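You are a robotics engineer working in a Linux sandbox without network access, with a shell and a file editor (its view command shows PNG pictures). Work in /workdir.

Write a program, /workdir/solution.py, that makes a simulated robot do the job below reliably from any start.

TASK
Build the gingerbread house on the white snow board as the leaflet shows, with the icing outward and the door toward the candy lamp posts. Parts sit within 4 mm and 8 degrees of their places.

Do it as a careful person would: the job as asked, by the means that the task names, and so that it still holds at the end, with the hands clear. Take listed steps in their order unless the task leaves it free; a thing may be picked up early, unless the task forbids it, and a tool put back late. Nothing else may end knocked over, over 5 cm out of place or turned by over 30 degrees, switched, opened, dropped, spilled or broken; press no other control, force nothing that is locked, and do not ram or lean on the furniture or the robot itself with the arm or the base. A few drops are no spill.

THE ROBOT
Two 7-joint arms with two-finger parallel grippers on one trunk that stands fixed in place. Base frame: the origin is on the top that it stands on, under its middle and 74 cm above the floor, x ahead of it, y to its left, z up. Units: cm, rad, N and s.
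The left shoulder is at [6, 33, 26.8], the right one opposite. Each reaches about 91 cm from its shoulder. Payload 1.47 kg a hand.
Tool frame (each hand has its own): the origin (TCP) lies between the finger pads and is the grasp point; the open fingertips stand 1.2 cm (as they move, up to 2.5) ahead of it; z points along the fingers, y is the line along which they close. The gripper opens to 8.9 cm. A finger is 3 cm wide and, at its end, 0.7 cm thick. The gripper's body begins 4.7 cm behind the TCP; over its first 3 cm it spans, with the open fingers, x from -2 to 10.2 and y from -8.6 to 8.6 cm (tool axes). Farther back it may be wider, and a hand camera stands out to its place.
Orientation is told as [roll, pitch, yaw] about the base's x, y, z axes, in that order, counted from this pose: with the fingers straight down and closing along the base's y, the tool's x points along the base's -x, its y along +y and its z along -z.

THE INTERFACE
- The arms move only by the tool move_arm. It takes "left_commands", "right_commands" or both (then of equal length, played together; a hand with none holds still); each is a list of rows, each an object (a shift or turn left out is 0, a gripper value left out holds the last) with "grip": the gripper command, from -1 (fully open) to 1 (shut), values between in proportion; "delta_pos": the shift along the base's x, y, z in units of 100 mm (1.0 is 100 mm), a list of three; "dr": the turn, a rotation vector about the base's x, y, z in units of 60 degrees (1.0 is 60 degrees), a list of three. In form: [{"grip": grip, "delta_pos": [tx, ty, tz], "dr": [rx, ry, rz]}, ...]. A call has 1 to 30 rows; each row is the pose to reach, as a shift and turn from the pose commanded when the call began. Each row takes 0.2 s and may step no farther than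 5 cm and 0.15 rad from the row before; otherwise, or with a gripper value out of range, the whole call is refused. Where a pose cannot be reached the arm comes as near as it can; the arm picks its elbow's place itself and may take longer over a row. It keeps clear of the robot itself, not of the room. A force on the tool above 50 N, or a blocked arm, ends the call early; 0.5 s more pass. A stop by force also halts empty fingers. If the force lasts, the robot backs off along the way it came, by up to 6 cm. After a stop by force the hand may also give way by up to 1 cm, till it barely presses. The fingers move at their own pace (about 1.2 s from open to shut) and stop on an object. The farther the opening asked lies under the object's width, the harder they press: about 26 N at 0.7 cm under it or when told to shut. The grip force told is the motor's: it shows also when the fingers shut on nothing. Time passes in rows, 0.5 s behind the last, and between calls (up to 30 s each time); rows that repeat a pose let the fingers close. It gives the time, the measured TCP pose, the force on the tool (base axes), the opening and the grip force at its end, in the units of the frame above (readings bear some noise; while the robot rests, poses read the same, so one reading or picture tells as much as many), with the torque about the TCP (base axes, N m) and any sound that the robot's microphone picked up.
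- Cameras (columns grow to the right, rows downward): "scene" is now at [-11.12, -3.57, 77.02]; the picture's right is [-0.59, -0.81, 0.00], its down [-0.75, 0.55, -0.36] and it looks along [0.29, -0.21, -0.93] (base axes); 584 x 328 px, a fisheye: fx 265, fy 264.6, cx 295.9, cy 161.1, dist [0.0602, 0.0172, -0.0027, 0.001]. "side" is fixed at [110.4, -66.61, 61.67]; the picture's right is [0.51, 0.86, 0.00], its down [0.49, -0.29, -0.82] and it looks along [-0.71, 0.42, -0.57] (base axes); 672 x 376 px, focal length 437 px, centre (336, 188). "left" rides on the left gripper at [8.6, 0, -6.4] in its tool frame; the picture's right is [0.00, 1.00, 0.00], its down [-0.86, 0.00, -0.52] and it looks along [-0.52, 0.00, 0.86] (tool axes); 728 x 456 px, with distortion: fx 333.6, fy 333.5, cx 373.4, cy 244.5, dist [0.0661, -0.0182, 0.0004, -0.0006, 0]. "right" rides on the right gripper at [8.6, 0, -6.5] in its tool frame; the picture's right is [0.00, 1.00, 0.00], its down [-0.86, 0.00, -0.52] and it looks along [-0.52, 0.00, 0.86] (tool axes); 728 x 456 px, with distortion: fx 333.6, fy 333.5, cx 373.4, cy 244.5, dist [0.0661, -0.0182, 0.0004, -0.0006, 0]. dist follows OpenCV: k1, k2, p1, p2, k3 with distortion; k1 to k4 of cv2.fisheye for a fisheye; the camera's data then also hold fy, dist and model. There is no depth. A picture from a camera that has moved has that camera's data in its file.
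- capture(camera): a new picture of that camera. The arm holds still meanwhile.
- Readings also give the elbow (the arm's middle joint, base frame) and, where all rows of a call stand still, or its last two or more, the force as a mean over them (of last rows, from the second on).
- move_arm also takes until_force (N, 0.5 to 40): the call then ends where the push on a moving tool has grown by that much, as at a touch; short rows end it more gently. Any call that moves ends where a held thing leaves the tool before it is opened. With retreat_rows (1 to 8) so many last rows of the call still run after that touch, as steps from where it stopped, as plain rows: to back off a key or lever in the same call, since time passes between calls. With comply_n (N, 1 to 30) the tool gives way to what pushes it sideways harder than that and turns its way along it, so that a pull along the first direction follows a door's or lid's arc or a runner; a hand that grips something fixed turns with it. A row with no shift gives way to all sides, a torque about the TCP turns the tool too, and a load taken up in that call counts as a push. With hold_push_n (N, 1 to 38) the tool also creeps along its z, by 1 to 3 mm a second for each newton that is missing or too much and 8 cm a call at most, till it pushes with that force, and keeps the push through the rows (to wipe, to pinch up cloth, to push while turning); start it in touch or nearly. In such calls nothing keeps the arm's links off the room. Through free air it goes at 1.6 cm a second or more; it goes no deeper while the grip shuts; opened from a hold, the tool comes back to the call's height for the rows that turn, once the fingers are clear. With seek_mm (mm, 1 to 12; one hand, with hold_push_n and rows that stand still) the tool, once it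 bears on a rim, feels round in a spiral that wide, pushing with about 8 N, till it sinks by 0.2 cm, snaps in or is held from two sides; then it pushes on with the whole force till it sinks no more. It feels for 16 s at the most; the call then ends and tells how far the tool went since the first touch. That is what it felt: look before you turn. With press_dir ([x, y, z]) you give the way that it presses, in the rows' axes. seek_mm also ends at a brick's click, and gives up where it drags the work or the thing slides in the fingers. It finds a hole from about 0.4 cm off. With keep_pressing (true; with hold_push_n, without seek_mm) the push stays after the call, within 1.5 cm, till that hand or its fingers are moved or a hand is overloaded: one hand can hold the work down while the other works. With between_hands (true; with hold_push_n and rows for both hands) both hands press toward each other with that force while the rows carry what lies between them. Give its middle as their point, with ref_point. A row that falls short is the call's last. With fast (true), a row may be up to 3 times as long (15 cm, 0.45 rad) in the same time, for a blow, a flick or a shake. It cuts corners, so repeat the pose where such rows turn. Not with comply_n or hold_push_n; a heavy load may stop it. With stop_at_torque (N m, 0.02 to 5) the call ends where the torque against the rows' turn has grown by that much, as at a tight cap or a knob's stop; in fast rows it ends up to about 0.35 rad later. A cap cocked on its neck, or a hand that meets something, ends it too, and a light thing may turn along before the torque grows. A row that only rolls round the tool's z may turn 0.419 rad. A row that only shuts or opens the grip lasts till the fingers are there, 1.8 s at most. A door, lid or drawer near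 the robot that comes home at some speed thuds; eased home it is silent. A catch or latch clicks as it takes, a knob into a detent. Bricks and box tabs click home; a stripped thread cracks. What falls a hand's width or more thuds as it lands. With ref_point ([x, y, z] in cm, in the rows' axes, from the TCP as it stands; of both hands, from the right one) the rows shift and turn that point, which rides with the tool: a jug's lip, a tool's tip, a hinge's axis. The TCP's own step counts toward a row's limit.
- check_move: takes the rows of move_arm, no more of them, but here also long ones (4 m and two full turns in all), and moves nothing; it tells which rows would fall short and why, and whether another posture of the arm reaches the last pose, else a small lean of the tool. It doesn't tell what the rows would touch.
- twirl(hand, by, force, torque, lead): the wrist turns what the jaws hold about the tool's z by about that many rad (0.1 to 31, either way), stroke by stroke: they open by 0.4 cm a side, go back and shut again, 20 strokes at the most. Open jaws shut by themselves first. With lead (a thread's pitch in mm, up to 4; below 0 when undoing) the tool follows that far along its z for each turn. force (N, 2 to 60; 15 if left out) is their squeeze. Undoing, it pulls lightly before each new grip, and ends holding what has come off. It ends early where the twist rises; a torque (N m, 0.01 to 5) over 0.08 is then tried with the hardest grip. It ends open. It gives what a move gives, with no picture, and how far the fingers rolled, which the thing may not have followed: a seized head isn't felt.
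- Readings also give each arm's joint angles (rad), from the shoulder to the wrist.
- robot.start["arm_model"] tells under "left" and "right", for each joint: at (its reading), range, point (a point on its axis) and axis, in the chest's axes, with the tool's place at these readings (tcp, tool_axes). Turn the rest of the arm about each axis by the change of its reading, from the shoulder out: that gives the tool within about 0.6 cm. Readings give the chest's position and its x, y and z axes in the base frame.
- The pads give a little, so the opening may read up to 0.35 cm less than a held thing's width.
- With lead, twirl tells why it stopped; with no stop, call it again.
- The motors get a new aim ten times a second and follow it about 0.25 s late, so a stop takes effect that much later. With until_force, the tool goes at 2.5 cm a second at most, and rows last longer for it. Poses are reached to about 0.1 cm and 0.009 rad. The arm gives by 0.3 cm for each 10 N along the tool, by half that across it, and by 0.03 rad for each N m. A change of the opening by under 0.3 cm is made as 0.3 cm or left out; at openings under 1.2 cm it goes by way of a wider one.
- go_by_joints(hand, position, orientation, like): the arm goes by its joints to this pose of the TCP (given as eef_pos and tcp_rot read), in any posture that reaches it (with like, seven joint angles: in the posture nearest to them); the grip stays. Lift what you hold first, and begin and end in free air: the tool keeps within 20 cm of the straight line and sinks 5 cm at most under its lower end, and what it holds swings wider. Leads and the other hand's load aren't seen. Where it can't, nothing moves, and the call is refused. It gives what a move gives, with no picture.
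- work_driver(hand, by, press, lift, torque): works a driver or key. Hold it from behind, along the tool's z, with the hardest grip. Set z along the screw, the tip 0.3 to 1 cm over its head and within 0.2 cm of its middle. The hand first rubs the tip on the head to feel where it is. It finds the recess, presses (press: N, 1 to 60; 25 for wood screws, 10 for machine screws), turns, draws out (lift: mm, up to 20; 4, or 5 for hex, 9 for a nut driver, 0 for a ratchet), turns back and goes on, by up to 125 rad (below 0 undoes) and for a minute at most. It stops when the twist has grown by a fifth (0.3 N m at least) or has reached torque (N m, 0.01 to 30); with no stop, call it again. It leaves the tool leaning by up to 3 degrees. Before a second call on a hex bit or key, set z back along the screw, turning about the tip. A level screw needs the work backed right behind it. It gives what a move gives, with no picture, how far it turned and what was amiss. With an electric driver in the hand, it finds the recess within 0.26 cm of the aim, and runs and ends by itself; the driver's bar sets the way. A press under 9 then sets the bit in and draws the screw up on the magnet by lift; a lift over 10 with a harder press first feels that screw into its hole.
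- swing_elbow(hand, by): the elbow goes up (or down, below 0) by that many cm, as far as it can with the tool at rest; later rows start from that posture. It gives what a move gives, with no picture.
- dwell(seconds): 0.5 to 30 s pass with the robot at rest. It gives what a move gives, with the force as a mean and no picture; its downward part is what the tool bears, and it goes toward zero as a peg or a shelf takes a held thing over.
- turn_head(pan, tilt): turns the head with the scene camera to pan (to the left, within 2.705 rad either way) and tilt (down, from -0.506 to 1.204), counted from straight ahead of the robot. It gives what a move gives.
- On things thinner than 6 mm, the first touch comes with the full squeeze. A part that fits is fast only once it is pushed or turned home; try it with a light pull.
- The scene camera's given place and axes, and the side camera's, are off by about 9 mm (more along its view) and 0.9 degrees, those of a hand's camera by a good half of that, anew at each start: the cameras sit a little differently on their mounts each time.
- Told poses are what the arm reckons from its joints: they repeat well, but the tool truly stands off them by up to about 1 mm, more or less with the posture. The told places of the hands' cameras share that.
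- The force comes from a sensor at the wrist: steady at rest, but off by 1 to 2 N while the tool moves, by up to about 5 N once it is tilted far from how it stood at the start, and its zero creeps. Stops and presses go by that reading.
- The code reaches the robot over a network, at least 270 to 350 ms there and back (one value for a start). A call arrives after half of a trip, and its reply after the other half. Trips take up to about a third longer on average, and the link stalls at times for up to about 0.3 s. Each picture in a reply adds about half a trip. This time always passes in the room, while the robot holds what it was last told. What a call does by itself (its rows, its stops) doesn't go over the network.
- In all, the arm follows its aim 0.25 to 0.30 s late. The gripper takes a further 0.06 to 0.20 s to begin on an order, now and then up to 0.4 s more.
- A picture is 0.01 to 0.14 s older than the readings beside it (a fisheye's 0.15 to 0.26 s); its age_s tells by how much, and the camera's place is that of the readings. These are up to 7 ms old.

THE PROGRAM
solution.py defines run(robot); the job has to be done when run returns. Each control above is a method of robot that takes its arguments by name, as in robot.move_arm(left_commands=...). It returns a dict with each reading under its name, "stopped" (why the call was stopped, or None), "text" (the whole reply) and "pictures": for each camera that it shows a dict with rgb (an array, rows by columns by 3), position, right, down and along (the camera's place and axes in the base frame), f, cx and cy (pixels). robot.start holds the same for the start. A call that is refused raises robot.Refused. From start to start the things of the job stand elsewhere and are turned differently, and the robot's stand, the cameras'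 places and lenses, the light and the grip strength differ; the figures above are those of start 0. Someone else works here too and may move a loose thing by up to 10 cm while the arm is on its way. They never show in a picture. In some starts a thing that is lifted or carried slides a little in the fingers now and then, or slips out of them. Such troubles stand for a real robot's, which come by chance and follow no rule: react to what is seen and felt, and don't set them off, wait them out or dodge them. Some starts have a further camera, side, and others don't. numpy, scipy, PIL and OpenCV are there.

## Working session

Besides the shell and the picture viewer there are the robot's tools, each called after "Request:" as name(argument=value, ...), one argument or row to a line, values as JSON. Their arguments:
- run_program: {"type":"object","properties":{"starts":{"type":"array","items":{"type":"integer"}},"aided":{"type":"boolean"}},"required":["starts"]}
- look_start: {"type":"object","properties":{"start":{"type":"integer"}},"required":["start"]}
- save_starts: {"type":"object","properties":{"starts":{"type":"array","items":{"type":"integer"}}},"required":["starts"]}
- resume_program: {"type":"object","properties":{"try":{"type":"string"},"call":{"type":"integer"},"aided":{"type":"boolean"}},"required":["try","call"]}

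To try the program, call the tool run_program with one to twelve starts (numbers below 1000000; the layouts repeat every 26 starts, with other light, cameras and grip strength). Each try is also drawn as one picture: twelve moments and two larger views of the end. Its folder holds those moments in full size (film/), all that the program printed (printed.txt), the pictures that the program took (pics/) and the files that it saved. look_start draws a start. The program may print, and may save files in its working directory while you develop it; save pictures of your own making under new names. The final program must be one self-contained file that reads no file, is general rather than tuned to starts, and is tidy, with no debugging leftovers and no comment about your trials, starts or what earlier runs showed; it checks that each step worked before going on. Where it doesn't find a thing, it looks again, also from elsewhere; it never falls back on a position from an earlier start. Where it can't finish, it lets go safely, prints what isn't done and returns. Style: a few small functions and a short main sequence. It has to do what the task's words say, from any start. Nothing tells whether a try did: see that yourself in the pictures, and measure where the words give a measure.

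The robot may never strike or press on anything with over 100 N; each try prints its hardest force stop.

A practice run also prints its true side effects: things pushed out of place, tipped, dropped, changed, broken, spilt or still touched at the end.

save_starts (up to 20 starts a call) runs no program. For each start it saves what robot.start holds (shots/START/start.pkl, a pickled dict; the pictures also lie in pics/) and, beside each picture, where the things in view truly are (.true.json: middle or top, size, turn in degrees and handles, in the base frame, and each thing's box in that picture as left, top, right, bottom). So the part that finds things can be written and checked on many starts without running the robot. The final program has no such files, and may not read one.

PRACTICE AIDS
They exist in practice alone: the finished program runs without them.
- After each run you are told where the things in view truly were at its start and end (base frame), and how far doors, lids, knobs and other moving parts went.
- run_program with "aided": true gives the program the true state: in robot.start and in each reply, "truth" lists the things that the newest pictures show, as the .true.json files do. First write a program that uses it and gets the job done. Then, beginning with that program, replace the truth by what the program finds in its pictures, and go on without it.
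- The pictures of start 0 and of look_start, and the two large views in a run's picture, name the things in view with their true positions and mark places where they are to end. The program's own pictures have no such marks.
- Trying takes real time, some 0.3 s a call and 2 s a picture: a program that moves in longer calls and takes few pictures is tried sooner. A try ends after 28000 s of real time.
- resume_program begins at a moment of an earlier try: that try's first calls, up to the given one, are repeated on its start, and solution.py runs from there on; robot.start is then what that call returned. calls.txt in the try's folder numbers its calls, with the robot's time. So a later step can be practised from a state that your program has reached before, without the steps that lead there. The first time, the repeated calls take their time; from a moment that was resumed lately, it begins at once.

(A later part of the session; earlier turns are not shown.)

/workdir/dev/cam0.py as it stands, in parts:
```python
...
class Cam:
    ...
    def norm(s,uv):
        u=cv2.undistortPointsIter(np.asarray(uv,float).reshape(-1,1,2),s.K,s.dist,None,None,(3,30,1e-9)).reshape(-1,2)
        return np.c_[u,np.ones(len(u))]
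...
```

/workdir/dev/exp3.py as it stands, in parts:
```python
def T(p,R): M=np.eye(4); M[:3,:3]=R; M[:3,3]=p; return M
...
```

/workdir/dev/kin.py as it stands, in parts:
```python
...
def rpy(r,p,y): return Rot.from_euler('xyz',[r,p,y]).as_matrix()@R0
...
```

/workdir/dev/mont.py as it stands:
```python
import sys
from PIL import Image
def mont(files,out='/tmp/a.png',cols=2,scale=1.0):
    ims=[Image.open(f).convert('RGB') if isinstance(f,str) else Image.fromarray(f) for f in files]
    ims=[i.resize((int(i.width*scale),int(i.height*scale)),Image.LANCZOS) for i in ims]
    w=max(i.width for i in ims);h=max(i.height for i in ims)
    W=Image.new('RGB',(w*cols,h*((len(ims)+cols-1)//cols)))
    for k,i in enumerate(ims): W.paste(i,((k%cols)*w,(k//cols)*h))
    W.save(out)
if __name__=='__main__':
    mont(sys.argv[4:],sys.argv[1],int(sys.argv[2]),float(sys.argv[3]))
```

Request:
run_program(
  starts=[100,101,102,103,104,105,106,107,108,109,110,111],
  aided=true,
)

```text
start 100: the program ran to its end; ended at 290 s after 211 calls; force stops 0; side effects: none; picture: runs/007_start100/film.png
truly, at the start (base frame, cm): white snow board middle [46.9, -17.3, 1.2], turned -2.0 degrees; gingerbread window gable middle [24.6, -7.1, 6.5], turned 0.0 degrees; gingerbread door gable middle [24.6, -12.7, 6.5], turned 0.0 degrees; gingerbread side wall middle [24.6, -18.3, 4.2], turned 0.0 degrees; gingerbread side wall middle [24.6, -23.9, 4.2], turned 0.0 degrees; gingerbread roof middle [72.5, -8.6, 2.3], turned 90.0 degrees; gingerbread roof middle [72.5, -20.2, 2.3], turned 90.0 degrees; peppermint ridge stick middle [72.5, -29.2, 2.3], turned 90.0 degrees; candy lamp post middle [13.7, -18.1, 2.8], turned -96.0 degrees; candy lamp post middle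 [29.8, -27.4, 3.8], turned -36.0 degrees; iced fir cookie middle [24.6, -29.5, 4.4], turned 0.0 degrees; gingerbread leaflet middle [50.7, 12.0, 13.3], turned -3.0 degrees; gingerbread rack middle [24.6, -18.3, 1.2], turned 0.0 degrees; roof board middle [72.5, -18.0, 1.1], turned 0.0 degrees
truly, at the end (base frame, cm): white snow board middle [46.9, -17.3, 1.2], turned -2.0 degrees; gingerbread window gable middle [47.2, -9.3, 6.7], turned 178.0 degrees; gingerbread door gable middle [46.8, -20.2, 6.7], turned -2.0 degrees; gingerbread side wall middle [52.1, -15.0, 4.4], turned 88.0 degrees; gingerbread side wall middle [41.9, -14.6, 4.4], turned -92.0 degrees; gingerbread roof middle [42.8, -14.6, 10.7], turned -2.0 degrees; gingerbread roof middle [51.1, -14.9, 10.7], turned -2.0 degrees; peppermint ridge stick middle [47.0, -14.7, 13.1], turned -2.0 degrees; candy lamp post middle [13.7, -18.1, 2.8], turned -96.0 degrees; candy lamp post middle [29.8, -27.4, 3.8], turned -36.0 degrees; iced fir cookie middle [24.6, -29.5, 4.4], turned 0.0 degrees; gingerbread leaflet middle [50.7, 12.0, 13.3], turned -3.0 degrees; roof board middle [72.5, -18.0, 1.1], turned 0.0 degrees; gingerbread rack middle [24.6, -18.3, 1.2], turned 0.0 degrees

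start 101: the program ran to its end; ended at 315 s after 211 calls; force stops 0; side effects: none; picture: runs/007_start101/film.png
truly, at the start (base frame, cm): white snow board middle [47.8, -19.2, 1.2], turned -16.0 degrees; gingerbread window gable middle [23.5, -6.8, 6.5], turned 0.0 degrees; gingerbread door gable middle [23.5, -12.4, 6.5], turned 0.0 degrees; gingerbread side wall middle [23.5, -18.0, 4.2], turned 0.0 degrees; gingerbread side wall middle [23.5, -23.6, 4.2], turned 0.0 degrees; gingerbread roof middle [75.8, -9.9, 2.3], turned 85.0 degrees; gingerbread roof middle [74.8, -21.5, 2.3], turned 85.0 degrees; peppermint ridge stick middle [73.9, -30.4, 2.3], turned 85.0 degrees; candy lamp post middle [11.0, -24.2, 2.8], turned -53.0 degrees; candy lamp post middle [29.3, -26.8, 3.8], turned -14.0 degrees; iced fir cookie middle [23.5, -29.2, 4.4], turned 0.0 degrees; gingerbread leaflet middle [46.9, 10.6, 13.3], turned 1.0 degrees; gingerbread rack middle [23.5, -18.0, 1.2], turned 0.0 degrees; roof board middle [75.0, -19.3, 1.1], turned -5.0 degrees
truly, at the end (base frame, cm): white snow board middle [47.8, -19.2, 1.2], turned -16.0 degrees; gingerbread window gable middle [50.1, -11.5, 6.7], turned 164.0 degrees; gingerbread door gable middle [47.0, -22.0, 6.7], turned -16.0 degrees; gingerbread side wall middle [53.4, -18.3, 4.4], turned 74.0 degrees; gingerbread side wall middle [43.5, -15.4, 4.4], turned -106.0 degrees; gingerbread roof middle [44.5, -15.7, 10.7], turned -16.0 degrees; gingerbread roof middle [52.5, -18.0, 10.7], turned -16.0 degrees; peppermint ridge stick middle [48.5, -16.8, 13.1], turned -16.0 degrees; candy lamp post middle [11.0, -24.2, 2.8], turned -53.0 degrees; candy lamp post middle [29.3, -26.8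, 3.8], turned -14.0 degrees; iced fir cookie middle [23.5, -29.2, 4.4], turned 0.0 degrees; gingerbread leaflet middle [46.9, 10.6, 13.3], turned 1.0 degrees; roof board middle [75.0, -19.3, 1.1], turned -5.0 degrees; gingerbread rack middle [23.5, -18.0, 1.2], turned 0.0 degrees

start 102: the program ran to its end; ended at 301 s after 212 calls; force stops 0; side effects: none; picture: runs/007_start102/film.png
truly, at the start (base frame, cm): white snow board middle [51.3, -20.4, 1.2], turned -3.0 degrees; gingerbread window gable middle [23.5, -6.8, 6.5], turned 0.0 degrees; gingerbread door gable middle [23.5, -12.4, 6.5], turned 0.0 degrees; gingerbread side wall middle [23.5, -18.0, 4.2], turned 0.0 degrees; gingerbread side wall middle [23.5, -23.6, 4.2], turned 0.0 degrees; gingerbread roof middle [76.2, -9.6, 2.3], turned 86.0 degrees; gingerbread roof middle [75.4, -21.2, 2.3], turned 86.0 degrees; peppermint ridge stick middle [74.7, -30.2, 2.3], turned 86.0 degrees; candy lamp post middle [12.0, -18.3, 2.8], turned 75.0 degrees; candy lamp post middle [34.8, -24.9, 0.7], turned 88.0 degrees; iced fir cookie middle [23.5, -29.2, 4.4], turned 0.0 degrees; gingerbread leaflet middle [37.6, 9.9, 13.3], turned -1.0 degrees; gingerbread rack middle [23.5, -18.0, 1.2], turned 0.0 degrees
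truly, at the end (base frame, cm): white snow board middle [51.3, -20.4, 1.2], turned -3.0 degrees; gingerbread window gable middle [51.7, -12.5, 6.7], turned 177.0 degrees; gingerbread door gable middle [51.2, -23.4, 6.7], turned -3.0 degrees; gingerbread side wall middle [56.6, -18.1, 4.4], turned 87.0 degrees; gingerbread side wall middle [46.3, -17.7, 4.4], turned -93.0 degrees; gingerbread roof middle [74.2, -18.7, 2.3], turned 83.0 degrees; gingerbread roof middle [55.6, -18.2, 10.7], turned -3.0 degrees; peppermint ridge stick middle [45.0, -17.7, 7.8], turned 177.0 degrees; candy lamp post middle [12.0, -18.3, 2.8], turned 75.0 degrees; candy lamp post middle [34.8, -24.9, 0.7], turned 88.0 degrees; iced fir cookie middle [23.5, -29.2, 4.4], turned 0.0 degrees; gingerbread leaflet middle [37.6, 9.9, 13.3], turned -1.0 degrees; roof board middle [75.6, -19.0, 1.1], turned -4.0 degrees; gingerbread rack middle [23.5, -18.0, 1.2], turned 0.0 degrees

start 103: the program ran to its end; ended at 290 s after 211 calls; force stops 0; side effects: none; picture: runs/007_start103/film.png
truly, at the start (base frame, cm): white snow board middle [48.3, -21.9, 1.2], turned 5.0 degrees; gingerbread window gable middle [23.5, -6.8, 6.5], turned 0.0 degrees; gingerbread door gable middle [23.5, -12.4, 6.5], turned 0.0 degrees; gingerbread side wall middle [23.5, -18.0, 4.2], turned 0.0 degrees; gingerbread side wall middle [23.5, -23.6, 4.2], turned 0.0 degrees; gingerbread roof middle [72.5, -8.6, 2.3], turned 90.0 degrees; gingerbread roof middle [72.5, -20.2, 2.3], turned 90.0 degrees; peppermint ridge stick middle [72.5, -29.2, 2.3], turned 90.0 degrees; candy lamp post middle [14.0, -15.5, 2.8], turned -122.0 degrees; candy lamp post middle [30.1, -29.8, 3.8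], turned 0.0 degrees; iced fir cookie middle [23.5, -29.2, 4.4], turned 0.0 degrees; gingerbread leaflet middle [41.6, 11.8, 13.3], turned -8.0 degrees; gingerbread rack middle [23.5, -18.0, 1.2], turned 0.0 degrees
truly, at the end (base frame, cm): white snow board middle [48.3, -21.9, 1.2], turned 5.0 degrees; gingerbread window gable middle [47.6, -13.9, 6.7], turned -175.0 degrees; gingerbread door gable middle [48.6, -24.8, 6.7], turned 5.0 degrees; gingerbread side wall middle [53.3, -18.9, 4.4], turned 95.0 degrees; gingerbread side wall middle [43.0, -19.7, 4.4], turned -85.0 degrees; gingerbread roof middle [44.0, -19.7, 10.7], turned 5.0 degrees; gingerbread roof middle [52.2, -19.0, 10.7], turned 5.0 degrees; peppermint ridge stick middle [48.1, -19.4, 13.1], turned 5.0 degrees; candy lamp post middle [14.0, -15.5, 2.8], turned -122.0 degrees; candy lamp post middle [30.1, -29.8, 3.8], turned 0.0 degrees; iced fir cookie middle [23.5, -29.2, 4.4], turned 0.0 degrees; roof board middle [72.5, -18.0, 1.1], turned 0.0 degrees; gingerbread leaflet middle [41.6, 11.8, 13.3], turned -8.0 degrees; gingerbread rack middle [23.5, -18.0, 1.2], turned 0.0 degrees

start 104: the program ran to its end; ended at 305 s after 211 calls; force stops 0; side effects: none; picture: runs/007_start104/film.png
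truly, at the start (base frame, cm): white snow board middle [50.2, -19.8, 1.2], turned -14.0 degrees; gingerbread window gable middle [23.5, -6.8, 6.5], turned 0.0 degrees; gingerbread door gable middle [23.5, -12.4, 6.5], turned 0.0 degrees; gingerbread side wall middle [23.5, -18.0, 4.2], turned 0.0 degrees; gingerbread side wall middle [23.5, -23.6, 4.2], turned 0.0 degrees; gingerbread roof middle [75.9, -10.2, 2.3], turned 86.0 degrees; gingerbread roof middle [75.2, -21.7, 2.3], turned 86.0 degrees; peppermint ridge stick middle [74.6, -30.7, 2.3], turned 86.0 degrees; candy lamp post middle [22.4, -33.2, 2.8], turned -145.0 degrees; candy lamp post middle [34.7, -24.9, 1.1], turned 130.0 degrees; iced fir cookie middle [23.5, -29.2, 4.4], turned 0.0 degrees; gingerbread leaflet middle [50.8, 10.9, 13.3], turned 5.0 degrees; gingerbread rack middle [23.5, -18.0, 1.2], turned 0.0 degrees; roof board middle [75.3, -19.5, 1.1], turned -4.0 degrees
truly, at the end (base frame, cm): white snow board middle [50.2, -19.8, 1.2], turned -14.0 degrees; gingerbread window gable middle [52.1, -12.1, 6.7], turned 166.0 degrees; gingerbread door gable middle [49.5, -22.7, 6.7], turned -14.0 degrees; gingerbread side wall middle [55.8, -18.7, 4.4], turned 76.0 degrees; gingerbread side wall middle [45.8, -16.1, 4.4], turned -104.0 degrees; gingerbread roof middle [46.8, -16.3, 10.7], turned -14.0 degrees; gingerbread roof middle [54.8, -18.2, 10.7], turned -14.0 degrees; peppermint ridge stick middle [50.8, -17.3, 13.1], turned -14.0 degrees; candy lamp post middle [22.4, -33.2, 2.8], turned -145.0 degrees; candy lamp post middle [34.7, -24.9, 1.1], turned 129.0 degrees; iced fir cookie middle [23.5, -29.2, 4.4], turned 0.0 degrees; gingerbread leaflet middle [50.8, 10.9, 13.3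], turned 5.0 degrees; roof board middle [75.3, -19.5, 1.1], turned -4.0 degrees; gingerbread rack middle [23.5, -18.0, 1.2], turned 0.0 degrees

start 105: the program ran to its end; ended at 295 s after 211 calls; force stops 0; side effects: none; picture: runs/007_start105/film.png
truly, at the start (base frame, cm): white snow board middle [50.2, -21.2, 1.2], turned -2.0 degrees; gingerbread window gable middle [23.5, -6.8, 6.5], turned 0.0 degrees; gingerbread door gable middle [23.5, -12.4, 6.5], turned 0.0 degrees; gingerbread side wall middle [23.5, -18.0, 4.2], turned 0.0 degrees; gingerbread side wall middle [23.5, -23.6, 4.2], turned 0.0 degrees; gingerbread roof middle [72.5, -8.6, 2.3], turned 90.0 degrees; gingerbread roof middle [72.5, -20.2, 2.3], turned 90.0 degrees; peppermint ridge stick middle [72.5, -29.2, 2.3], turned 90.0 degrees; candy lamp post middle [11.4, -24.1, 2.8], turned 49.0 degrees; candy lamp post middle [29.6, -26.6, 3.8], turned 14.0 degrees; iced fir cookie middle [23.5, -29.2, 4.4], turned 0.0 degrees; gingerbread leaflet middle [42.4, 11.7, 13.3], turned 2.0 degrees; roof board middle [72.5, -18.0, 1.1], turned 0.0 degrees; gingerbread rack middle [23.5, -18.0, 1.2], turned 0.0 degrees
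truly, at the end (base frame, cm): white snow board middle [50.2, -21.2, 1.2], turned -2.0 degrees; gingerbread window gable middle [50.5, -13.3, 6.7], turned 178.0 degrees; gingerbread door gable middle [50.1, -24.2, 6.7], turned -2.0 degrees; gingerbread side wall middle [55.4, -18.9, 4.4], turned 88.0 degrees; gingerbread side wall middle [45.1, -18.4, 4.4], turned -92.0 degrees; gingerbread roof middle [60.1, -9.6, 2.4], turned 43.0 degrees; gingerbread roof middle [54.4, -18.9, 10.7], turned -2.0 degrees; peppermint ridge stick middle [43.8, -18.5, 7.8], turned 178.0 degrees; candy lamp post middle [11.4, -24.1, 2.8], turned 49.0 degrees; candy lamp post middle [29.6, -26.6, 3.8], turned 14.0 degrees; iced fir cookie middle [23.5, -29.2, 4.4], turned 0.0 degrees; roof board middle [72.5, -18.0, 1.1], turned 0.0 degrees; gingerbread leaflet middle [42.4, 11.7, 13.3], turned 2.0 degrees; gingerbread rack middle [23.5, -18.0, 1.2], turned 0.0 degrees

start 106: the program ran to its end; ended at 296 s after 211 calls; force stops 0; side effects: none; picture: runs/007_start106/film.png
truly, at the start (base frame, cm): white snow board middle [48.5, -18.7, 1.2], turned -16.0 degrees; gingerbread window gable middle [24.4, -9.3, 6.5], turned -2.0 degrees; gingerbread door gable middle [24.2, -14.9, 6.5], turned -2.0 degrees; gingerbread side wall middle [24.1, -20.5, 4.2], turned -2.0 degrees; gingerbread side wall middle [23.9, -26.1, 4.2], turned -2.0 degrees; gingerbread roof middle [73.7, -9.5, 2.3], turned 89.0 degrees; gingerbread roof middle [73.4, -21.1, 2.3], turned 89.0 degrees; peppermint ridge stick middle [73.2, -30.1, 2.3], turned 89.0 degrees; candy lamp post middle [12.8, -20.9, 2.8], turned 74.0 degrees; candy lamp post middle [29.8, -29.4, 3.8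], turned -179.0 degrees; iced fir cookie middle [23.7, -31.7, 4.4], turned -2.0 degrees; gingerbread leaflet middle [44.9, 9.8, 13.3], turned 1.0 degrees; gingerbread rack middle [24.1, -20.5, 1.2], turned -2.0 degrees
truly, at the end (base frame, cm): white snow board middle [48.5, -18.7, 1.2], turned -16.0 degrees; gingerbread window gable middle [50.7, -11.1, 6.7], turned 164.0 degrees; gingerbread door gable middle [47.7, -21.6, 6.7], turned -16.0 degrees; gingerbread side wall middle [54.2, -17.8, 4.4], turned 74.0 degrees; gingerbread side wall middle [44.3, -14.9, 4.4], turned -107.0 degrees; gingerbread roof middle [45.3, -15.0, 10.7], turned -16.0 degrees; gingerbread roof middle [53.2, -17.4, 10.7], turned -16.0 degrees; peppermint ridge stick middle [49.2, -16.4, 13.1], turned -16.0 degrees; candy lamp post middle [12.8, -20.9, 2.8], turned 74.0 degrees; candy lamp post middle [29.8, -29.4, 3.8], turned -179.0 degrees; iced fir cookie middle [23.7, -31.7, 4.4], turned -2.0 degrees; gingerbread leaflet middle [44.9, 9.8, 13.3], turned 1.0 degrees; roof board middle [73.5, -18.9, 1.1], turned -1.0 degrees; gingerbread rack middle [24.1, -20.5, 1.2], turned -2.0 degrees

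start 107: the program ran to its end; ended at 295 s after 211 calls; force stops 0; side effects: none; picture: runs/007_start107/film.png
truly, at the start (base frame, cm): white snow board middle [49.0, -19.9, 1.2], turned 3.0 degrees; gingerbread window gable middle [23.5, -6.8, 6.5], turned 0.0 degrees; gingerbread door gable middle [23.5, -12.4, 6.5], turned 0.0 degrees; gingerbread side wall middle [23.5, -18.0, 4.2], turned 0.0 degrees; gingerbread side wall middle [23.5, -23.6, 4.2], turned 0.0 degrees; gingerbread roof middle [75.9, -9.0, 2.3], turned 88.0 degrees; gingerbread roof middle [75.6, -20.6, 2.3], turned 88.0 degrees; peppermint ridge stick middle [75.3, -29.6, 2.3], turned 88.0 degrees; candy lamp post middle [11.7, -11.9, 2.8], turned -170.0 degrees; candy lamp post middle [33.7, -29.2, 2.8], turned 74.0 degrees; iced fir cookie middle [23.5, -29.2, 4.4], turned 0.0 degrees; gingerbread leaflet middle [36.5, 11.1, 13.3], turned -12.0 degrees; gingerbread rack middle [23.5, -18.0, 1.2], turned 0.0 degrees; roof board middle [75.6, -18.4, 1.1], turned -2.0 degrees
truly, at the end (base frame, cm): white snow board middle [49.0, -19.9, 1.2], turned 3.0 degrees; gingerbread window gable middle [48.5, -12.0, 6.7], turned -177.0 degrees; gingerbread door gable middle [49.1, -22.9, 6.7], turned 3.0 degrees; gingerbread side wall middle [54.0, -17.2, 4.4], turned 93.0 degrees; gingerbread side wall middle [43.7, -17.8, 4.4], turned -87.0 degrees; gingerbread roof middle [44.7, -17.8, 10.7], turned 3.0 degrees; gingerbread roof middle [53.0, -17.4, 10.7], turned 3.0 degrees; peppermint ridge stick middle [48.8, -17.5, 13.1], turned 3.0 degrees; candy lamp post middle [11.7, -11.9, 2.8], turned -170.0 degrees; candy lamp post middle [33.7, -29.2, 2.8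], turned 74.0 degrees; iced fir cookie middle [23.5, -29.2, 4.4], turned 0.0 degrees; gingerbread leaflet middle [36.5, 11.1, 13.3], turned -12.0 degrees; roof board middle [75.6, -18.4, 1.1], turned -2.0 degrees; gingerbread rack middle [23.5, -18.0, 1.2], turned 0.0 degrees

start 108: the program ran to its end; ended at 286 s after 211 calls; force stops 0; side effects: none; picture: runs/007_start108/film.png
truly, at the start (base frame, cm): white snow board middle [49.1, -23.0, 1.2], turned 3.0 degrees; gingerbread window gable middle [23.5, -6.8, 6.5], turned 0.0 degrees; gingerbread door gable middle [23.5, -12.4, 6.5], turned 0.0 degrees; gingerbread side wall middle [23.5, -18.0, 4.2], turned 0.0 degrees; gingerbread side wall middle [23.5, -23.6, 4.2], turned 0.0 degrees; gingerbread roof middle [72.5, -8.6, 2.3], turned 90.0 degrees; gingerbread roof middle [72.5, -20.2, 2.3], turned 90.0 degrees; peppermint ridge stick middle [72.5, -29.2, 2.3], turned 90.0 degrees; candy lamp post middle [12.7, -12.9, 2.8], turned 167.0 degrees; candy lamp post middle [34.0, -18.8, 2.8], turned -48.0 degrees; iced fir cookie middle [23.5, -29.2, 4.4], turned 0.0 degrees; gingerbread leaflet middle [39.7, 10.0, 13.3], turned 0.0 degrees; gingerbread rack middle [23.5, -18.0, 1.2], turned 0.0 degrees; roof board middle [72.5, -18.0, 1.1], turned 0.0 degrees
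truly, at the end (base frame, cm): white snow board middle [49.1, -23.0, 1.2], turned 3.0 degrees; gingerbread window gable middle [48.7, -15.0, 6.7], turned -177.0 degrees; gingerbread door gable middle [49.2, -25.9, 6.7], turned 3.0 degrees; gingerbread side wall middle [54.1, -20.3, 4.4], turned 93.0 degrees; gingerbread side wall middle [43.8, -20.8, 4.4], turned -87.0 degrees; gingerbread roof middle [44.9, -20.7, 10.7], turned 3.0 degrees; gingerbread roof middle [53.1, -20.3, 10.7], turned 3.0 degrees; peppermint ridge stick middle [49.0, -20.5, 13.1], turned 3.0 degrees; candy lamp post middle [12.7, -12.9, 2.8], turned 167.0 degrees; candy lamp post middle [34.0, -18.8, 2.8], turned -48.0 degrees; iced fir cookie middle [23.5, -29.2, 4.4], turned 0.0 degrees; gingerbread leaflet middle [39.7, 10.0, 13.3], turned 0.0 degrees; roof board middle [72.5, -18.0, 1.1], turned 0.0 degrees; gingerbread rack middle [23.5, -18.0, 1.2], turned 0.0 degrees

start 109: the program ran to its end; ended at 291 s after 211 calls; force stops 0; side effects: none; picture: runs/007_start109/film.png
truly, at the start (base frame, cm): white snow board middle [48.5, -18.0, 1.2], turned 9.0 degrees; gingerbread window gable middle [23.5, -6.8, 6.5], turned 0.0 degrees; gingerbread door gable middle [23.5, -12.4, 6.5], turned 0.0 degrees; gingerbread side wall middle [23.5, -18.0, 4.2], turned 0.0 degrees; gingerbread side wall middle [23.5, -23.6, 4.2], turned 0.0 degrees; gingerbread roof middle [72.5, -8.6, 2.3], turned 90.0 degrees; gingerbread roof middle [72.5, -20.2, 2.3], turned 90.0 degrees; peppermint ridge stick middle [72.5, -29.2, 2.3], turned 90.0 degrees; candy lamp post middle [10.4, -14.8, 2.8], turned 92.0 degrees; candy lamp post middle [34.8, -27.3, 0.7], turned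 66.0 degrees; iced fir cookie middle [23.5, -29.2, 4.4], turned 0.0 degrees; gingerbread leaflet middle [48.9, 10.1, 13.3], turned -1.0 degrees; gingerbread rack middle [23.5, -18.0, 1.2], turned 0.0 degrees
truly, at the end (base frame, cm): white snow board middle [48.5, -18.0, 1.2], turned 9.0 degrees; gingerbread window gable middle [47.1, -9.7, 6.7], turned -171.0 degrees; gingerbread door gable middle [48.9, -21.0, 6.7], turned 9.0 degrees; gingerbread side wall middle [53.2, -14.8, 4.4], turned 99.0 degrees; gingerbread side wall middle [42.9, -16.3, 4.4], turned -80.0 degrees; gingerbread roof middle [43.9, -16.2, 10.7], turned 9.0 degrees; gingerbread roof middle [52.1, -14.9, 10.7], turned 9.0 degrees; peppermint ridge stick middle [48.0, -15.6, 13.1], turned 10.0 degrees; candy lamp post middle [10.4, -14.8, 2.8], turned 92.0 degrees; candy lamp post middle [34.8, -27.3, 0.7], turned 66.0 degrees; iced fir cookie middle [23.5, -29.2, 4.4], turned 0.0 degrees; gingerbread leaflet middle [48.9, 10.1, 13.3], turned -1.0 degrees; roof board middle [72.5, -18.0, 1.1], turned 0.0 degrees; gingerbread rack middle [23.5, -18.0, 1.2], turned 0.0 degrees

start 110: the program ran to its end; ended at 308 s after 209 calls; force stops 0; side effects: none; picture: runs/007_start110/film.png
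truly, at the start (base frame, cm): white snow board middle [48.9, -25.3, 1.2], turned -2.0 degrees; gingerbread window gable middle [23.5, -6.8, 6.5], turned 0.0 degrees; gingerbread door gable middle [23.5, -12.4, 6.5], turned 0.0 degrees; gingerbread side wall middle [23.5, -18.0, 4.2], turned 0.0 degrees; gingerbread side wall middle [23.5, -23.6, 4.2], turned 0.0 degrees; gingerbread roof middle [72.5, -8.6, 2.3], turned 90.0 degrees; gingerbread roof middle [72.5, -20.2, 2.3], turned 90.0 degrees; peppermint ridge stick middle [72.5, -29.2, 2.3], turned 90.0 degrees; candy lamp post middle [15.4, -17.1, 3.8], turned -86.0 degrees; candy lamp post middle [34.0, -24.0, 2.8], turned -142.0 degrees; iced fir cookie middle [23.5, -29.2, 4.4], turned 0.0 degrees; gingerbread leaflet middle [51.9, 11.0, 13.3], turned -2.0 degrees; gingerbread rack middle [23.5, -18.0, 1.2], turned 0.0 degrees; roof board middle [72.5, -18.0, 1.1], turned 0.0 degrees
truly, at the end (base frame, cm): white snow board middle [48.9, -25.2, 1.2], turned -2.0 degrees; gingerbread window gable middle [49.2, -16.5, 6.7], turned 178.0 degrees; gingerbread door gable middle [48.8, -28.8, 6.7], turned -2.0 degrees; gingerbread side wall middle [53.6, -23.0, 4.3], turned 88.0 degrees; gingerbread side wall middle [43.5, -22.5, 4.4], turned -92.0 degrees; gingerbread roof middle [72.5, -8.6, 2.3], turned 90.0 degrees; gingerbread roof middle [41.2, -24.6, 8.7], turned -67.0 degrees; peppermint ridge stick middle [51.1, -23.2, 5.9], turned -148.0 degrees; candy lamp post middle [15.4, -17.1, 3.8], turned -86.0 degrees; candy lamp post middle [34.0, -24.0, 2.8], turned -142.0 degrees; iced fir cookie middle [23.5, -29.2, 4.4], turned 0.0 degrees; gingerbread leaflet middle [51.9, 11.0, 13.3], turned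 -2.0 degrees; roof board middle [72.5, -18.0, 1.1], turned 0.0 degrees; gingerbread rack middle [23.5, -18.0, 1.2], turned 0.0 degrees

start 111: the program ran to its end; ended at 289 s after 212 calls; force stops 0; side effects: none; picture: runs/007_start111/film.png
truly, at the start (base frame, cm): white snow board middle [50.4, -18.7, 1.2], turned -3.0 degrees; gingerbread window gable middle [23.5, -6.8, 6.5], turned 0.0 degrees; gingerbread door gable middle [23.5, -12.4, 6.5], turned 0.0 degrees; gingerbread side wall middle [23.5, -18.0, 4.2], turned 0.0 degrees; gingerbread side wall middle [23.5, -23.6, 4.2], turned 0.0 degrees; gingerbread roof middle [72.5, -8.6, 2.3], turned 90.0 degrees; gingerbread roof middle [72.5, -20.2, 2.3], turned 90.0 degrees; peppermint ridge stick middle [72.5, -29.2, 2.3], turned 90.0 degrees; candy lamp post middle [20.5, -26.3, 3.8], turned -19.0 degrees; candy lamp post middle [32.7, -24.8, 2.8], turned -23.0 degrees; iced fir cookie middle [23.5, -29.2, 4.4], turned 0.0 degrees; gingerbread leaflet middle [38.7, 11.5, 13.3], turned 9.0 degrees; gingerbread rack middle [23.5, -18.0, 1.2], turned 0.0 degrees
truly, at the end (base frame, cm): white snow board middle [50.4, -18.7, 1.2], turned -3.0 degrees; gingerbread window gable middle [50.8, -10.7, 6.7], turned 177.0 degrees; gingerbread door gable middle [50.3, -21.6, 6.7], turned -3.0 degrees; gingerbread side wall middle [55.7, -16.4, 4.4], turned 87.0 degrees; gingerbread side wall middle [45.4, -15.8, 4.4], turned -93.0 degrees; gingerbread roof middle [71.9, -8.3, 2.3], turned 89.0 degrees; gingerbread roof middle [54.7, -16.4, 10.7], turned -3.0 degrees; peppermint ridge stick middle [50.3, -16.0, 12.8], turned -3.0 degrees; candy lamp post middle [20.5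, -26.3, 3.8], turned -19.0 degrees; candy lamp post middle [32.7, -24.8, 2.8], turned -23.0 degrees; iced fir cookie middle [23.5, -29.2, 4.4], turned 0.0 degrees; roof board middle [72.5, -18.0, 1.1], turned 0.0 degrees; gingerbread leaflet middle [38.7, 11.5, 13.3], turned 9.0 degrees; gingerbread rack middle [23.5, -18.0, 1.2], turned 0.0 degrees
```

```bash
cd /workdir/dev; cat > an3.py <<'E'
import pickle,sys,numpy as np
from kin import rpy,Rot
np.set_printoptions(precision=2,suppress=True,linewidth=200)
for s in range(100,112):
    L=pickle.load(open(f'../runs/007_start{s}/log.pkl','rb'))
    print('==',s)
    held=None; prev=None
    for r in L:
        if r['tag'].startswith('grasp'): held=r['tag'][6:]; ref=None; print('   ',held,r['right_grip_width'],r['right_finger_force'],end=';')
        if r['tag'].startswith('done'): held=None
        if not r['pictures']:
            if held:
                p=np.array(r['right_eef_pos']);R=rpy(*r['right_tcp_rot'])
                c=min([t for t in r['truth'] if held in t['name'] and 'board' not in t['name']],key=lambda t:np.linalg.norm(t['centre']-p),default=None)
                if c is None: continue
                v=R.T@(c['centre']-p)
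                if ref is None: ref=v
                if np.linalg.norm(v-ref)>.2: print('\n      SLIP',held,r['tag'],r['t'],v-ref,c['centre'],c['yaw'],c['tilt'],r['right_grip_width'],r['right_finger_force']); ref=v
            elif prev is not None:
                for t in r['truth']:
                    m=[np.linalg.norm(np.subtract(t['centre'],u['centre'])) for u in prev if u['name']==t['name']]
                    if m and min(m)>.5 and r['tag']!='done' and len(m)==sum(u['name']==t['name'] for u in r['truth']): print('\n      MOVED',r['tag'],r['t'],t['name'],t['centre'],t['yaw'],t['tilt'])
            prev=r['truth']
    print()
E
python3 an3.py; grep -c "left the tool" ../runs/007*/out.txt
```

```text
== 100
../runs/007_start100/out.txt:0
../runs/007_start101/out.txt:0
../runs/007_start102/out.txt:0
../runs/007_start103/out.txt:0
../runs/007_start104/out.txt:0
../runs/007_start105/out.txt:1
../runs/007_start106/out.txt:0
../runs/007_start107/out.txt:0
../runs/007_start108/out.txt:0
../runs/007_start109/out.txt:0
../runs/007_start110/out.txt:1
../runs/007_start111/out.txt:1Traceback (most recent call last):
  File "/workdir/dev/an3.py", line 9, in <module>
    if r['tag'].startswith('grasp'): held=r['tag'][6:]; ref=None; print('   ',held,r['right_grip_width'],r['right_finger_force'],end=';')
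                                                                                   ~^^^^^^^^^^^^^^^^^^^^
KeyError: 'right_grip_width'
```

```bash
cd /workdir/dev; python3 -c "
import pickle
L=pickle.load(open('../runs/007_start100/log.pkl','rb')); print(list(L[0]))"; cat > an3.py <<'E'
import re,sys,numpy as np
from kin import rpy,Rot
np.set_printoptions(precision=2,suppress=True,linewidth=200)
for s in range(100,112):
    print('==',s,end=' ')
    held=None;ref=None;prev={}
    for l in open(f'../runs/007_start{s}/out.txt'):
        m=re.match(r'right go \[(.*?)\] err \[(.*?)\]',l)
        if m:
            p=np.fromstring(m[1],sep=' ')+np.fromstring(m[2],sep=' ')
            if 'left the tool' in l: print('\n    LEFT',p,l[-50:].strip(),end='')
        m=re.match(r'grip (\S+) (\S+) (\S+)',l)
        if m:
            held=float(m[1])<1.5; ref=None
            if held: print(f'({m[2]} {m[3]})',end='')
        if 'TRUE' in l:
            T=eval(l[8:])
            if held:
                c=min(T,key=lambda t:np.linalg.norm(t[1]-p))
                if c[0]=='ow board': continue
                d=np.linalg.norm(c[1]-p)
                if ref is None: ref=d; print(f'{d:.1f}',end=' ')
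                if abs(d-ref)>.15 or (c[3] not in(0,40,90)): print('\n    SLIP',c,p,round(d-ref,2),end=''); ref=d
            elif len(T)>8:
                for t in T:
                    if t[0] in('ow board','ead rack','of board',' leaflet','r cookie'):
                        if t[0] in prev and np.linalg.norm(np.subtract(t[1],prev[t[0]]))>.3: print('\n    MOVED',t)
                        prev[t[0]]=t[1]
    print()
E
python3 an3.py
```

```text
['stopped', 'text', 'taken', 'truth', 'pictures', 'tag']
== 100 (0.61 25.1)4.5 
    SLIP ('ow gable', [47.2, -9.4, 18.5], 178.0, 0) [47.25 -9.38 23.59] 0.6(0.67 11.7)4.5 
    SLIP ('or gable', [46.8, -20.2, 6.8], -2.0, 1) [ 46.77 -20.19  11.23] -0.05(0.67 10.4)3.0 (0.67 11.0)3.1 (1.92 12.1)2.4 
    SLIP ('ead roof', [66.6, -20.1, 19.7], 89.0, 1) [ 65.88 -20.21  21.99] 0.0(1.92 11.5)2.5 (1.12 10.0)2.2 
== 101 (0.61 21.0)4.4 
    SLIP ('ow gable', [50.0, -11.5, 6.7], 164.0, 1) [ 50.03 -11.59  11.15] 0.04(0.61 19.7)4.5 
    SLIP ('or gable', [47.0, -22.1, 19.2], -16.0, 1) [ 46.99 -22.09  23.63] -0.1(0.65 19.4)3.7 
    SLIP ('ide wall', [23.5, -18.0, 16.1], 0.0, 2) [ 23.51 -17.98  19.79] 0.0
    SLIP ('ide wall', [53.4, -18.2, 16.4], 74.0, 1) [ 53.47 -18.18  20.1 ] 0.01
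    SLIP ('ide wall', [53.4, -18.3, 4.5], 74.0, 1) [ 53.46 -18.3    8.15] -0.05(0.65 19.6)3.1 (1.92 14.6)2.5 (1.92 13.6)2.5 
    SLIP ('ead roof', [69.9, -9.9, 19.5], 85.0, 1) [69.18 -9.89 21.93] 0.0(1.12 12.5)2.1 
== 102 (0.61 25.5)4.8 
    SLIP ('ow gable', [51.6, -12.5, 18.8], 177.0, 1) [ 51.75 -12.53  23.62] 0.05(0.61 25.2)4.6 (0.61 26.6)3.3 (0.61 26.3)5.3 
    SLIP ('ide wall', [23.4, -23.5, 14.5], 0.0, 2) [ 23.48 -23.63  19.79] 0.0
    SLIP ('ide wall', [46.3, -17.6, 14.7], -93.0, 1) [ 46.24 -17.6   20.07] 0.08(1.9 12.4)2.5 
    SLIP ('ead roof', [57.3, -18.6, 17.1], 6.0, 34) [ 58.51 -17.92  19.15] 0.02(1.43 0.0)19.9 
    SLIP ('ead roof', [55.6, -18.2, 10.7], -3.0, 40) [ 45.22 -16.91  18.93] -6.63
    SLIP ('ead roof', [55.6, -18.2, 10.7], -3.0, 40) [ 46.07 -16.94  11.79] -3.63(1.12 9.5)2.0 
== 103 (0.64 23.0)4.5 
    SLIP ('ow gable', [47.6, -13.9, 19.2], -174.0, 1) [ 47.65 -13.99  23.66] -0.04(0.59 22.6)4.5 (0.59 23.2)3.1 
    SLIP ('ide wall', [53.2, -19.0, 16.9], 95.0, 1) [ 53.19 -19.01  19.93] -0.08(0.59 22.7)3.2 (1.91 12.8)2.5 (1.91 13.1)2.4 (1.12 12.3)2.1 
== 104 (0.69 9.9)4.5 
    SLIP ('ow gable', [23.7, -6.8, 19.1], 0.0, 1) [23.55 -6.78 23.58] 0.0(0.63 21.1)4.4 (0.69 9.1)3.2 (0.63 21.5)3.2 (1.95 10.1)2.4 
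    SLIP ('ead roof', [69.2, -21.7, 19.6], 86.0, 1) [ 68.56 -21.69  21.95] 0.0
    SLIP ('ead roof', [56.0, -18.7, 17.0], -7.0, 37) [ 57.42 -18.38  18.95] -0.0(1.95 9.0)2.5 
    SLIP ('ead roof', [70.0, -10.2, 19.6], 86.0, 1) [ 69.33 -10.12  21.99] 0.0(1.12 11.1)2.1 
== 105 (0.64 20.0)4.5 
    SLIP ('ow gable', [50.4, -13.4, 19.2], 178.0, 1) [ 50.45 -13.38  23.7 ] 0.01(0.64 20.0)4.5 (0.64 20.5)3.2 
    SLIP ('ide wall', [55.4, -18.9, 16.5], 88.0, 1) [ 55.39 -18.87  20.  ] 0.29
    SLIP ('ide wall', [55.4, -18.9, 4.4], 88.0, 1) [ 55.4  -18.76   7.9 ] 0.0(0.64 20.6)3.1 
    SLIP ('ide wall', [45.1, -18.5, 16.2], -93.0, 2) [ 45.17 -18.56  19.88] 0.57
    SLIP ('ide wall', [45.1, -18.5, 4.5], -93.0, 2) [ 45.15 -18.61   8.2 ] 0.02(1.92 12.3)2.5 
    SLIP ('ead roof', [55.3, -19.0, 17.1], 1.0, 38) [ 56.7  -18.34  18.9 ] -0.11(1.92 13.5)2.5 
    LEFT [ 59.07 -11.46  21.05] .815, -0.288, 0.949, 1.175] [0.6, 0.2, 0.1] 232.8
    SLIP ('ead roof', [54.4, -18.9, 10.7], -2.0, 40) [ 43.93 -17.96  18.97] 10.84
    SLIP ('ead roof', [54.4, -18.9, 10.7], -2.0, 40) [ 44.86 -17.91  11.88] -3.71(1.12 10.9)2.1 
== 106 (0.6 22.9)4.5 (0.64 26.2)4.5 (0.6 26.8)3.1 (0.6 26.3)3.2 (1.92 17.7)2.5 
    SLIP ('ead roof', [67.5, -21.2, 19.6], 89.0, 1) [ 66.73 -21.08  21.98] 0.0(1.92 17.1)2.5 (1.12 14.1)1.9 
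== 107 (0.6 22.9)4.5 (0.6 25.3)4.6 
    SLIP ('or gable', [23.5, -12.4, 19.0], 0.0, 1) [ 23.55 -12.42  23.56] 0.0(0.6 26.6)3.2 
    SLIP ('ide wall', [53.9, -17.1, 16.8], 93.0, 1) [ 53.92 -17.07  19.97] 0.02(0.56 25.7)3.2 (1.92 16.3)2.5 (1.92 15.0)2.6 
    SLIP ('ead roof', [44.6, -17.8, 10.6], 3.0, 40) [ 43.06 -17.11  12.32] -0.17(1.08 14.2)2.0 
== 108 (0.58 25.8)4.5 (0.61 25.4)4.4 (0.61 26.4)3.2 (0.65 26.8)3.2 
    SLIP ('ide wall', [23.5, -23.5, 16.6], 0.0, 1) [ 23.51 -23.55  19.8 ] 0.0(1.91 14.4)2.5 (1.91 14.8)2.5 (1.12 13.4)2.1 
== 109 (0.59 25.9)4.5 
    SLIP ('ow gable', [47.3, -10.3, 19.2], -171.0, 1) [ 47.26 -10.21  23.71] 0.02(0.63 26.2)4.6 
    SLIP ('or gable', [48.9, -20.8, 19.2], 9.0, 1) [ 49.   -20.77  23.71] -0.06(0.56 25.7)3.2 (0.59 26.7)3.1 (1.93 17.6)2.4 (1.89 17.1)2.5 (1.08 14.4)2.0 
== 110 (0.6 25.7)4.5 
    SLIP ('ow gable', [23.5, -6.8, 19.0], 0.0, 1) [23.49 -6.8  23.53] 0.0(0.64 25.9)4.5 
    SLIP ('or gable', [23.4, -12.4, 19.0], 0.0, 1) [ 23.45 -12.4   23.52] 0.0(0.55 26.3)3.2 (0.6 26.7)3.2 (1.91 12.2)2.6 
    LEFT [ 60.57 -21.31  20.53] 78, -0.429, 0.956, 1.271] [-0.1, -0.2, 0.0] 203.9
    SLIP ('ead roof', [62.3, -21.5, 3.0], 45.0, 5) [ 60.57 -21.31  20.53] 15.06
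    SLIP ('ead roof', [62.3, -21.5, 3.0], 45.0, 5) [ 54.49 -22.31  11.84] -5.79(1.91 12.1)2.6 
    SLIP ('ead roof', [56.5, -21.4, 19.5], 37.0, 37) [ 55.82 -21.    21.97] 0.0
    SLIP ('ead roof', [43.8, -22.7, 17.6], -13.0, 52) [ 42.19 -21.91  19.37] -0.07
    SLIP ('ead roof', [43.7, -22.6, 11.9], -17.0, 47) [ 42.12 -21.83  13.66] -0.03(1.13 10.4)2.0 
== 111 (0.59 25.3)4.5 
    SLIP ('ow gable', [50.8, -10.6, 18.5], 178.0, 0) [ 50.8  -10.74  23.61] 0.6(0.56 25.9)4.4 (0.56 26.1)3.2 
    SLIP ('ide wall', [55.6, -16.4, 16.6], 87.0, 1) [ 55.62 -16.48  20.03] 0.25
    SLIP ('ide wall', [55.7, -16.4, 4.4], 87.0, 1) [ 55.68 -16.52   7.79] -0.04(0.59 26.0)3.1 (1.92 14.0)2.5 
    SLIP ('ead roof', [55.8, -16.6, 17.2], 3.0, 36) [ 57.13 -16.18  19.06] -0.15
    SLIP ('ead roof', [54.4, -16.4, 10.9], -3.0, 40) [ 56.07 -15.96  12.93] 0.34(1.92 12.5)
    LEFT [70.81 -8.52  8.58] .443, -0.237, 0.717, 0.536] [0.1, 0.2, 0.7] 223.917.7 
    SLIP ('ead roof', [54.7, -16.4, 10.7], -3.0, 40) [ 44.14 -15.35  18.89] -4.26
    SLIP ('ead roof', [54.7, -16.4, 10.7], -3.0, 40) [ 45.05 -15.39  11.82] -3.64(1.12 13.1)2.0 
```

```bash
cd /workdir/runs; for s in 109 110; do echo == $s; grep -n -e TRUE -e STOP -e "stopped in" 007_start$s/out.txt | python3 -c "
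import sys,re
last=None
for l in sys.stdin:
    n,l=l.split(':',1)
    if 'TRUE' in l:
        T=[(t[0][:2],t[1],t[2],t[3]) for t in eval(l[8:]) if 'gable' in t[0]]
        if len(T)==2 and T!=last and T[0][1][0]>40: print(n,T); last=T
    elif int(n)>60: print(n,re.sub('stopped in row.*(got|one)','STOP',l).strip()[:60],l[-26:].strip())
"; done; cd ../dev; python3 - <<'E'
import pickle
from mont import mont
ims=[]
for s,tags in ((110,[('hover roof',1),('house',1)]),(105,[('hover stick',0),('house',1)]),(109,[('done roof',1),('house',1)])):
    L=[r for r in pickle.load(open(f'../runs/007_start{s}/log.pkl','rb')) if 'right' in r['pictures']]
    ims+=[[r for r in L if r['tag']==n][k]['pictures']['right']['rgb'] for n,k in tags]
mont(ims,scale=.9)
E
```

```text
== 109
31 [('ow', [46.8, -10.3, 7.2], -171.0, 5), ('or', [23.5, -12.4, 6.5], 0.0, 0)]
50 [('ow', [46.8, -10.3, 7.2], -171.0, 5), ('or', [48.6, -21.0, 7.1], 9.0, 5)]
64 right go [ 53.17 -14.75   7.43] err [0.04 0.01 0.1 ] [ 0.002 28] [0.5, 0.5, 1.1] 126.8
72 [('ow', [47.1, -9.7, 6.7], -171.0, 5), ('or', [48.9, -21.0, 6.7], 9.0, 0)]
86 right go [ 43.04 -16.33   7.43] err [ 0.02 -0.01  1.11] [ 0. ] [-0.8, -0.4, 0.6] 164.4
95 [('ow', [47.1, -9.7, 6.7], -171.0, 6), ('or', [48.9, -21.0, 6.7], 9.0, 0)]
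106 right go [ 53.28 -14.07  11.84] err [0.38 0.08 0.45] [ 0.001 59] [3.1, 0.6, 1.1] 200.2
129 right go [ 42.65 -15.82  11.89] err [-0.41 -0.04  0.54] [-0. ] [-0.2, 0.8, -0.3] 238.9
151 right go [ 48.18 -15.51  14.43] err [-0.02 -0.01  0.92] [-0. 4] [-0.1, 0.5, 0.5] 275.8
== 110
31 [('ow', [48.9, -17.3, 7.2], 178.0, 5), ('or', [23.5, -12.4, 6.5], 0.0, 0)]
50 [('ow', [48.9, -17.3, 7.1], 178.0, 5), ('or', [48.8, -28.2, 6.7], -2.0, 0)]
72 [('ow', [49.2, -17.3, 6.7], 178.0, 0), ('or', [48.8, -28.2, 6.7], -3.0, 0)]
103 right go [ 55.35 -22.32  19.  ] err [5.22 1.01 1.53] [ 0.278 ] [-0.1, -0.2, 0.0] 203.9
117 [('ow', [49.2, -16.6, 6.7], 178.0, 9), ('or', [48.8, -28.2, 6.7], -3.0, 0)]
119 right go [ 61.85 -21.05   4.62] err [ 0.04 -0.12  0.68] [ 0. ] [-0.3, -0.2, 1.3] 233.0
127 right go [ 43.04 -21.91  12.4 ] err [-0.92  0.08  1.26] [-0. 2] [1.0, -1.0, 1.0] 249.2
139 [('ow', [49.2, -16.5, 6.7], 178.0, 9), ('or', [48.8, -28.8, 6.7], -2.0, 7)]
149 right go [ 49.01 -22.69  14.32] err [0.03 0.   0.43] [0.004  43] [0.3, 0.2, 0.2] 291.0
```

View /tmp/a.png

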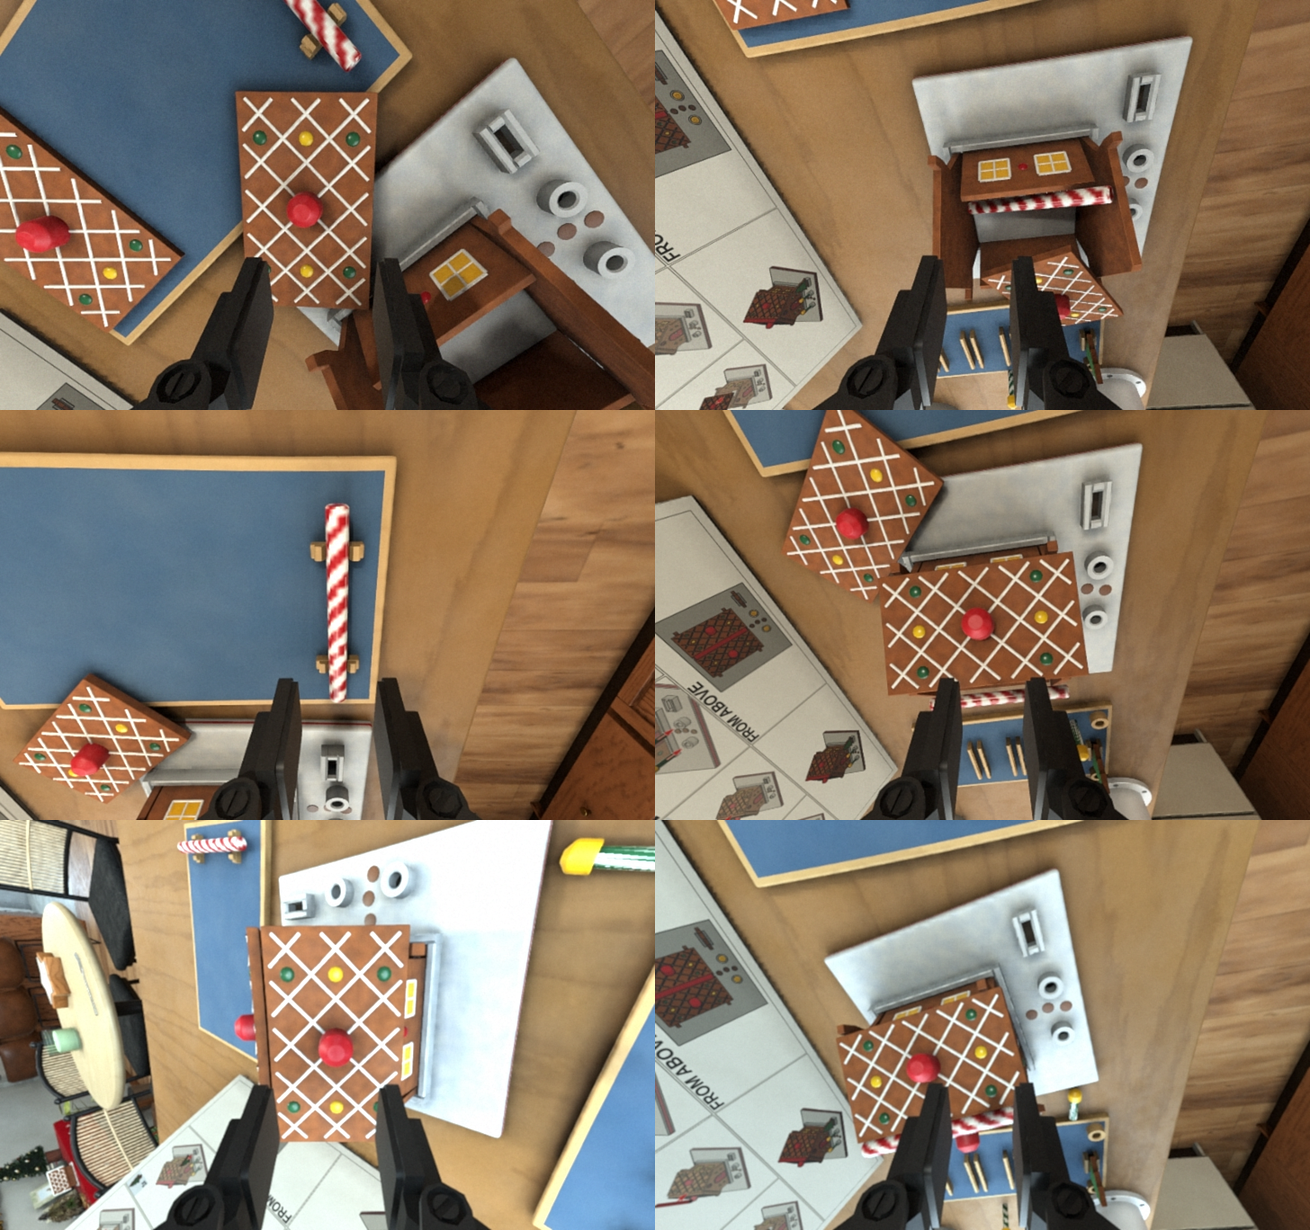

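```bash
cd /workdir/dev; python3 - <<'E'
import pickle
from mont import mont
ims=[]
for s in range(100,112):
    L=[r for r in pickle.load(open(f'../runs/007_start{s}/log.pkl','rb')) if 'right' in r['pictures']]
    ims+=[L[0]['pictures']['right']['rgb']]
    p=L[0]['pictures']['right']; print(s,p['f'],p['fy'],p['cx'],p['cy'],p['dist'])
mont(ims,cols=3,scale=.72)
E
```

```text
100 333.6 333.5 373.4 244.5 [ 0.0661 -0.0182  0.0004 -0.0006  0.    ]
101 333.6 333.5 373.4 244.5 [ 0.0661 -0.0182  0.0004 -0.0006  0.    ]
102 333.6 333.5 373.4 244.5 [ 0.0661 -0.0182  0.0004 -0.0006  0.    ]
103 333.6 333.5 373.4 244.5 [ 0.0661 -0.0182  0.0004 -0.0006  0.    ]
104 333.6 333.5 373.4 244.5 [ 0.0661 -0.0182  0.0004 -0.0006  0.    ]
105 333.6 333.5 373.4 244.5 [ 0.0661 -0.0182  0.0004 -0.0006  0.    ]
106 333.6 333.5 373.4 244.5 [ 0.0661 -0.0182  0.0004 -0.0006  0.    ]
107 333.6 333.5 373.4 244.5 [ 0.0661 -0.0182  0.0004 -0.0006  0.    ]
108 333.6 333.5 373.4 244.5 [ 0.0661 -0.0182  0.0004 -0.0006  0.    ]
109 333.6 333.5 373.4 244.5 [ 0.0661 -0.0182  0.0004 -0.0006  0.    ]
110 333.6 333.5 373.4 244.5 [ 0.0661 -0.0182  0.0004 -0.0006  0.    ]
111 333.6 333.5 373.4 244.5 [ 0.0661 -0.0182  0.0004 -0.0006  0.    ]
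```

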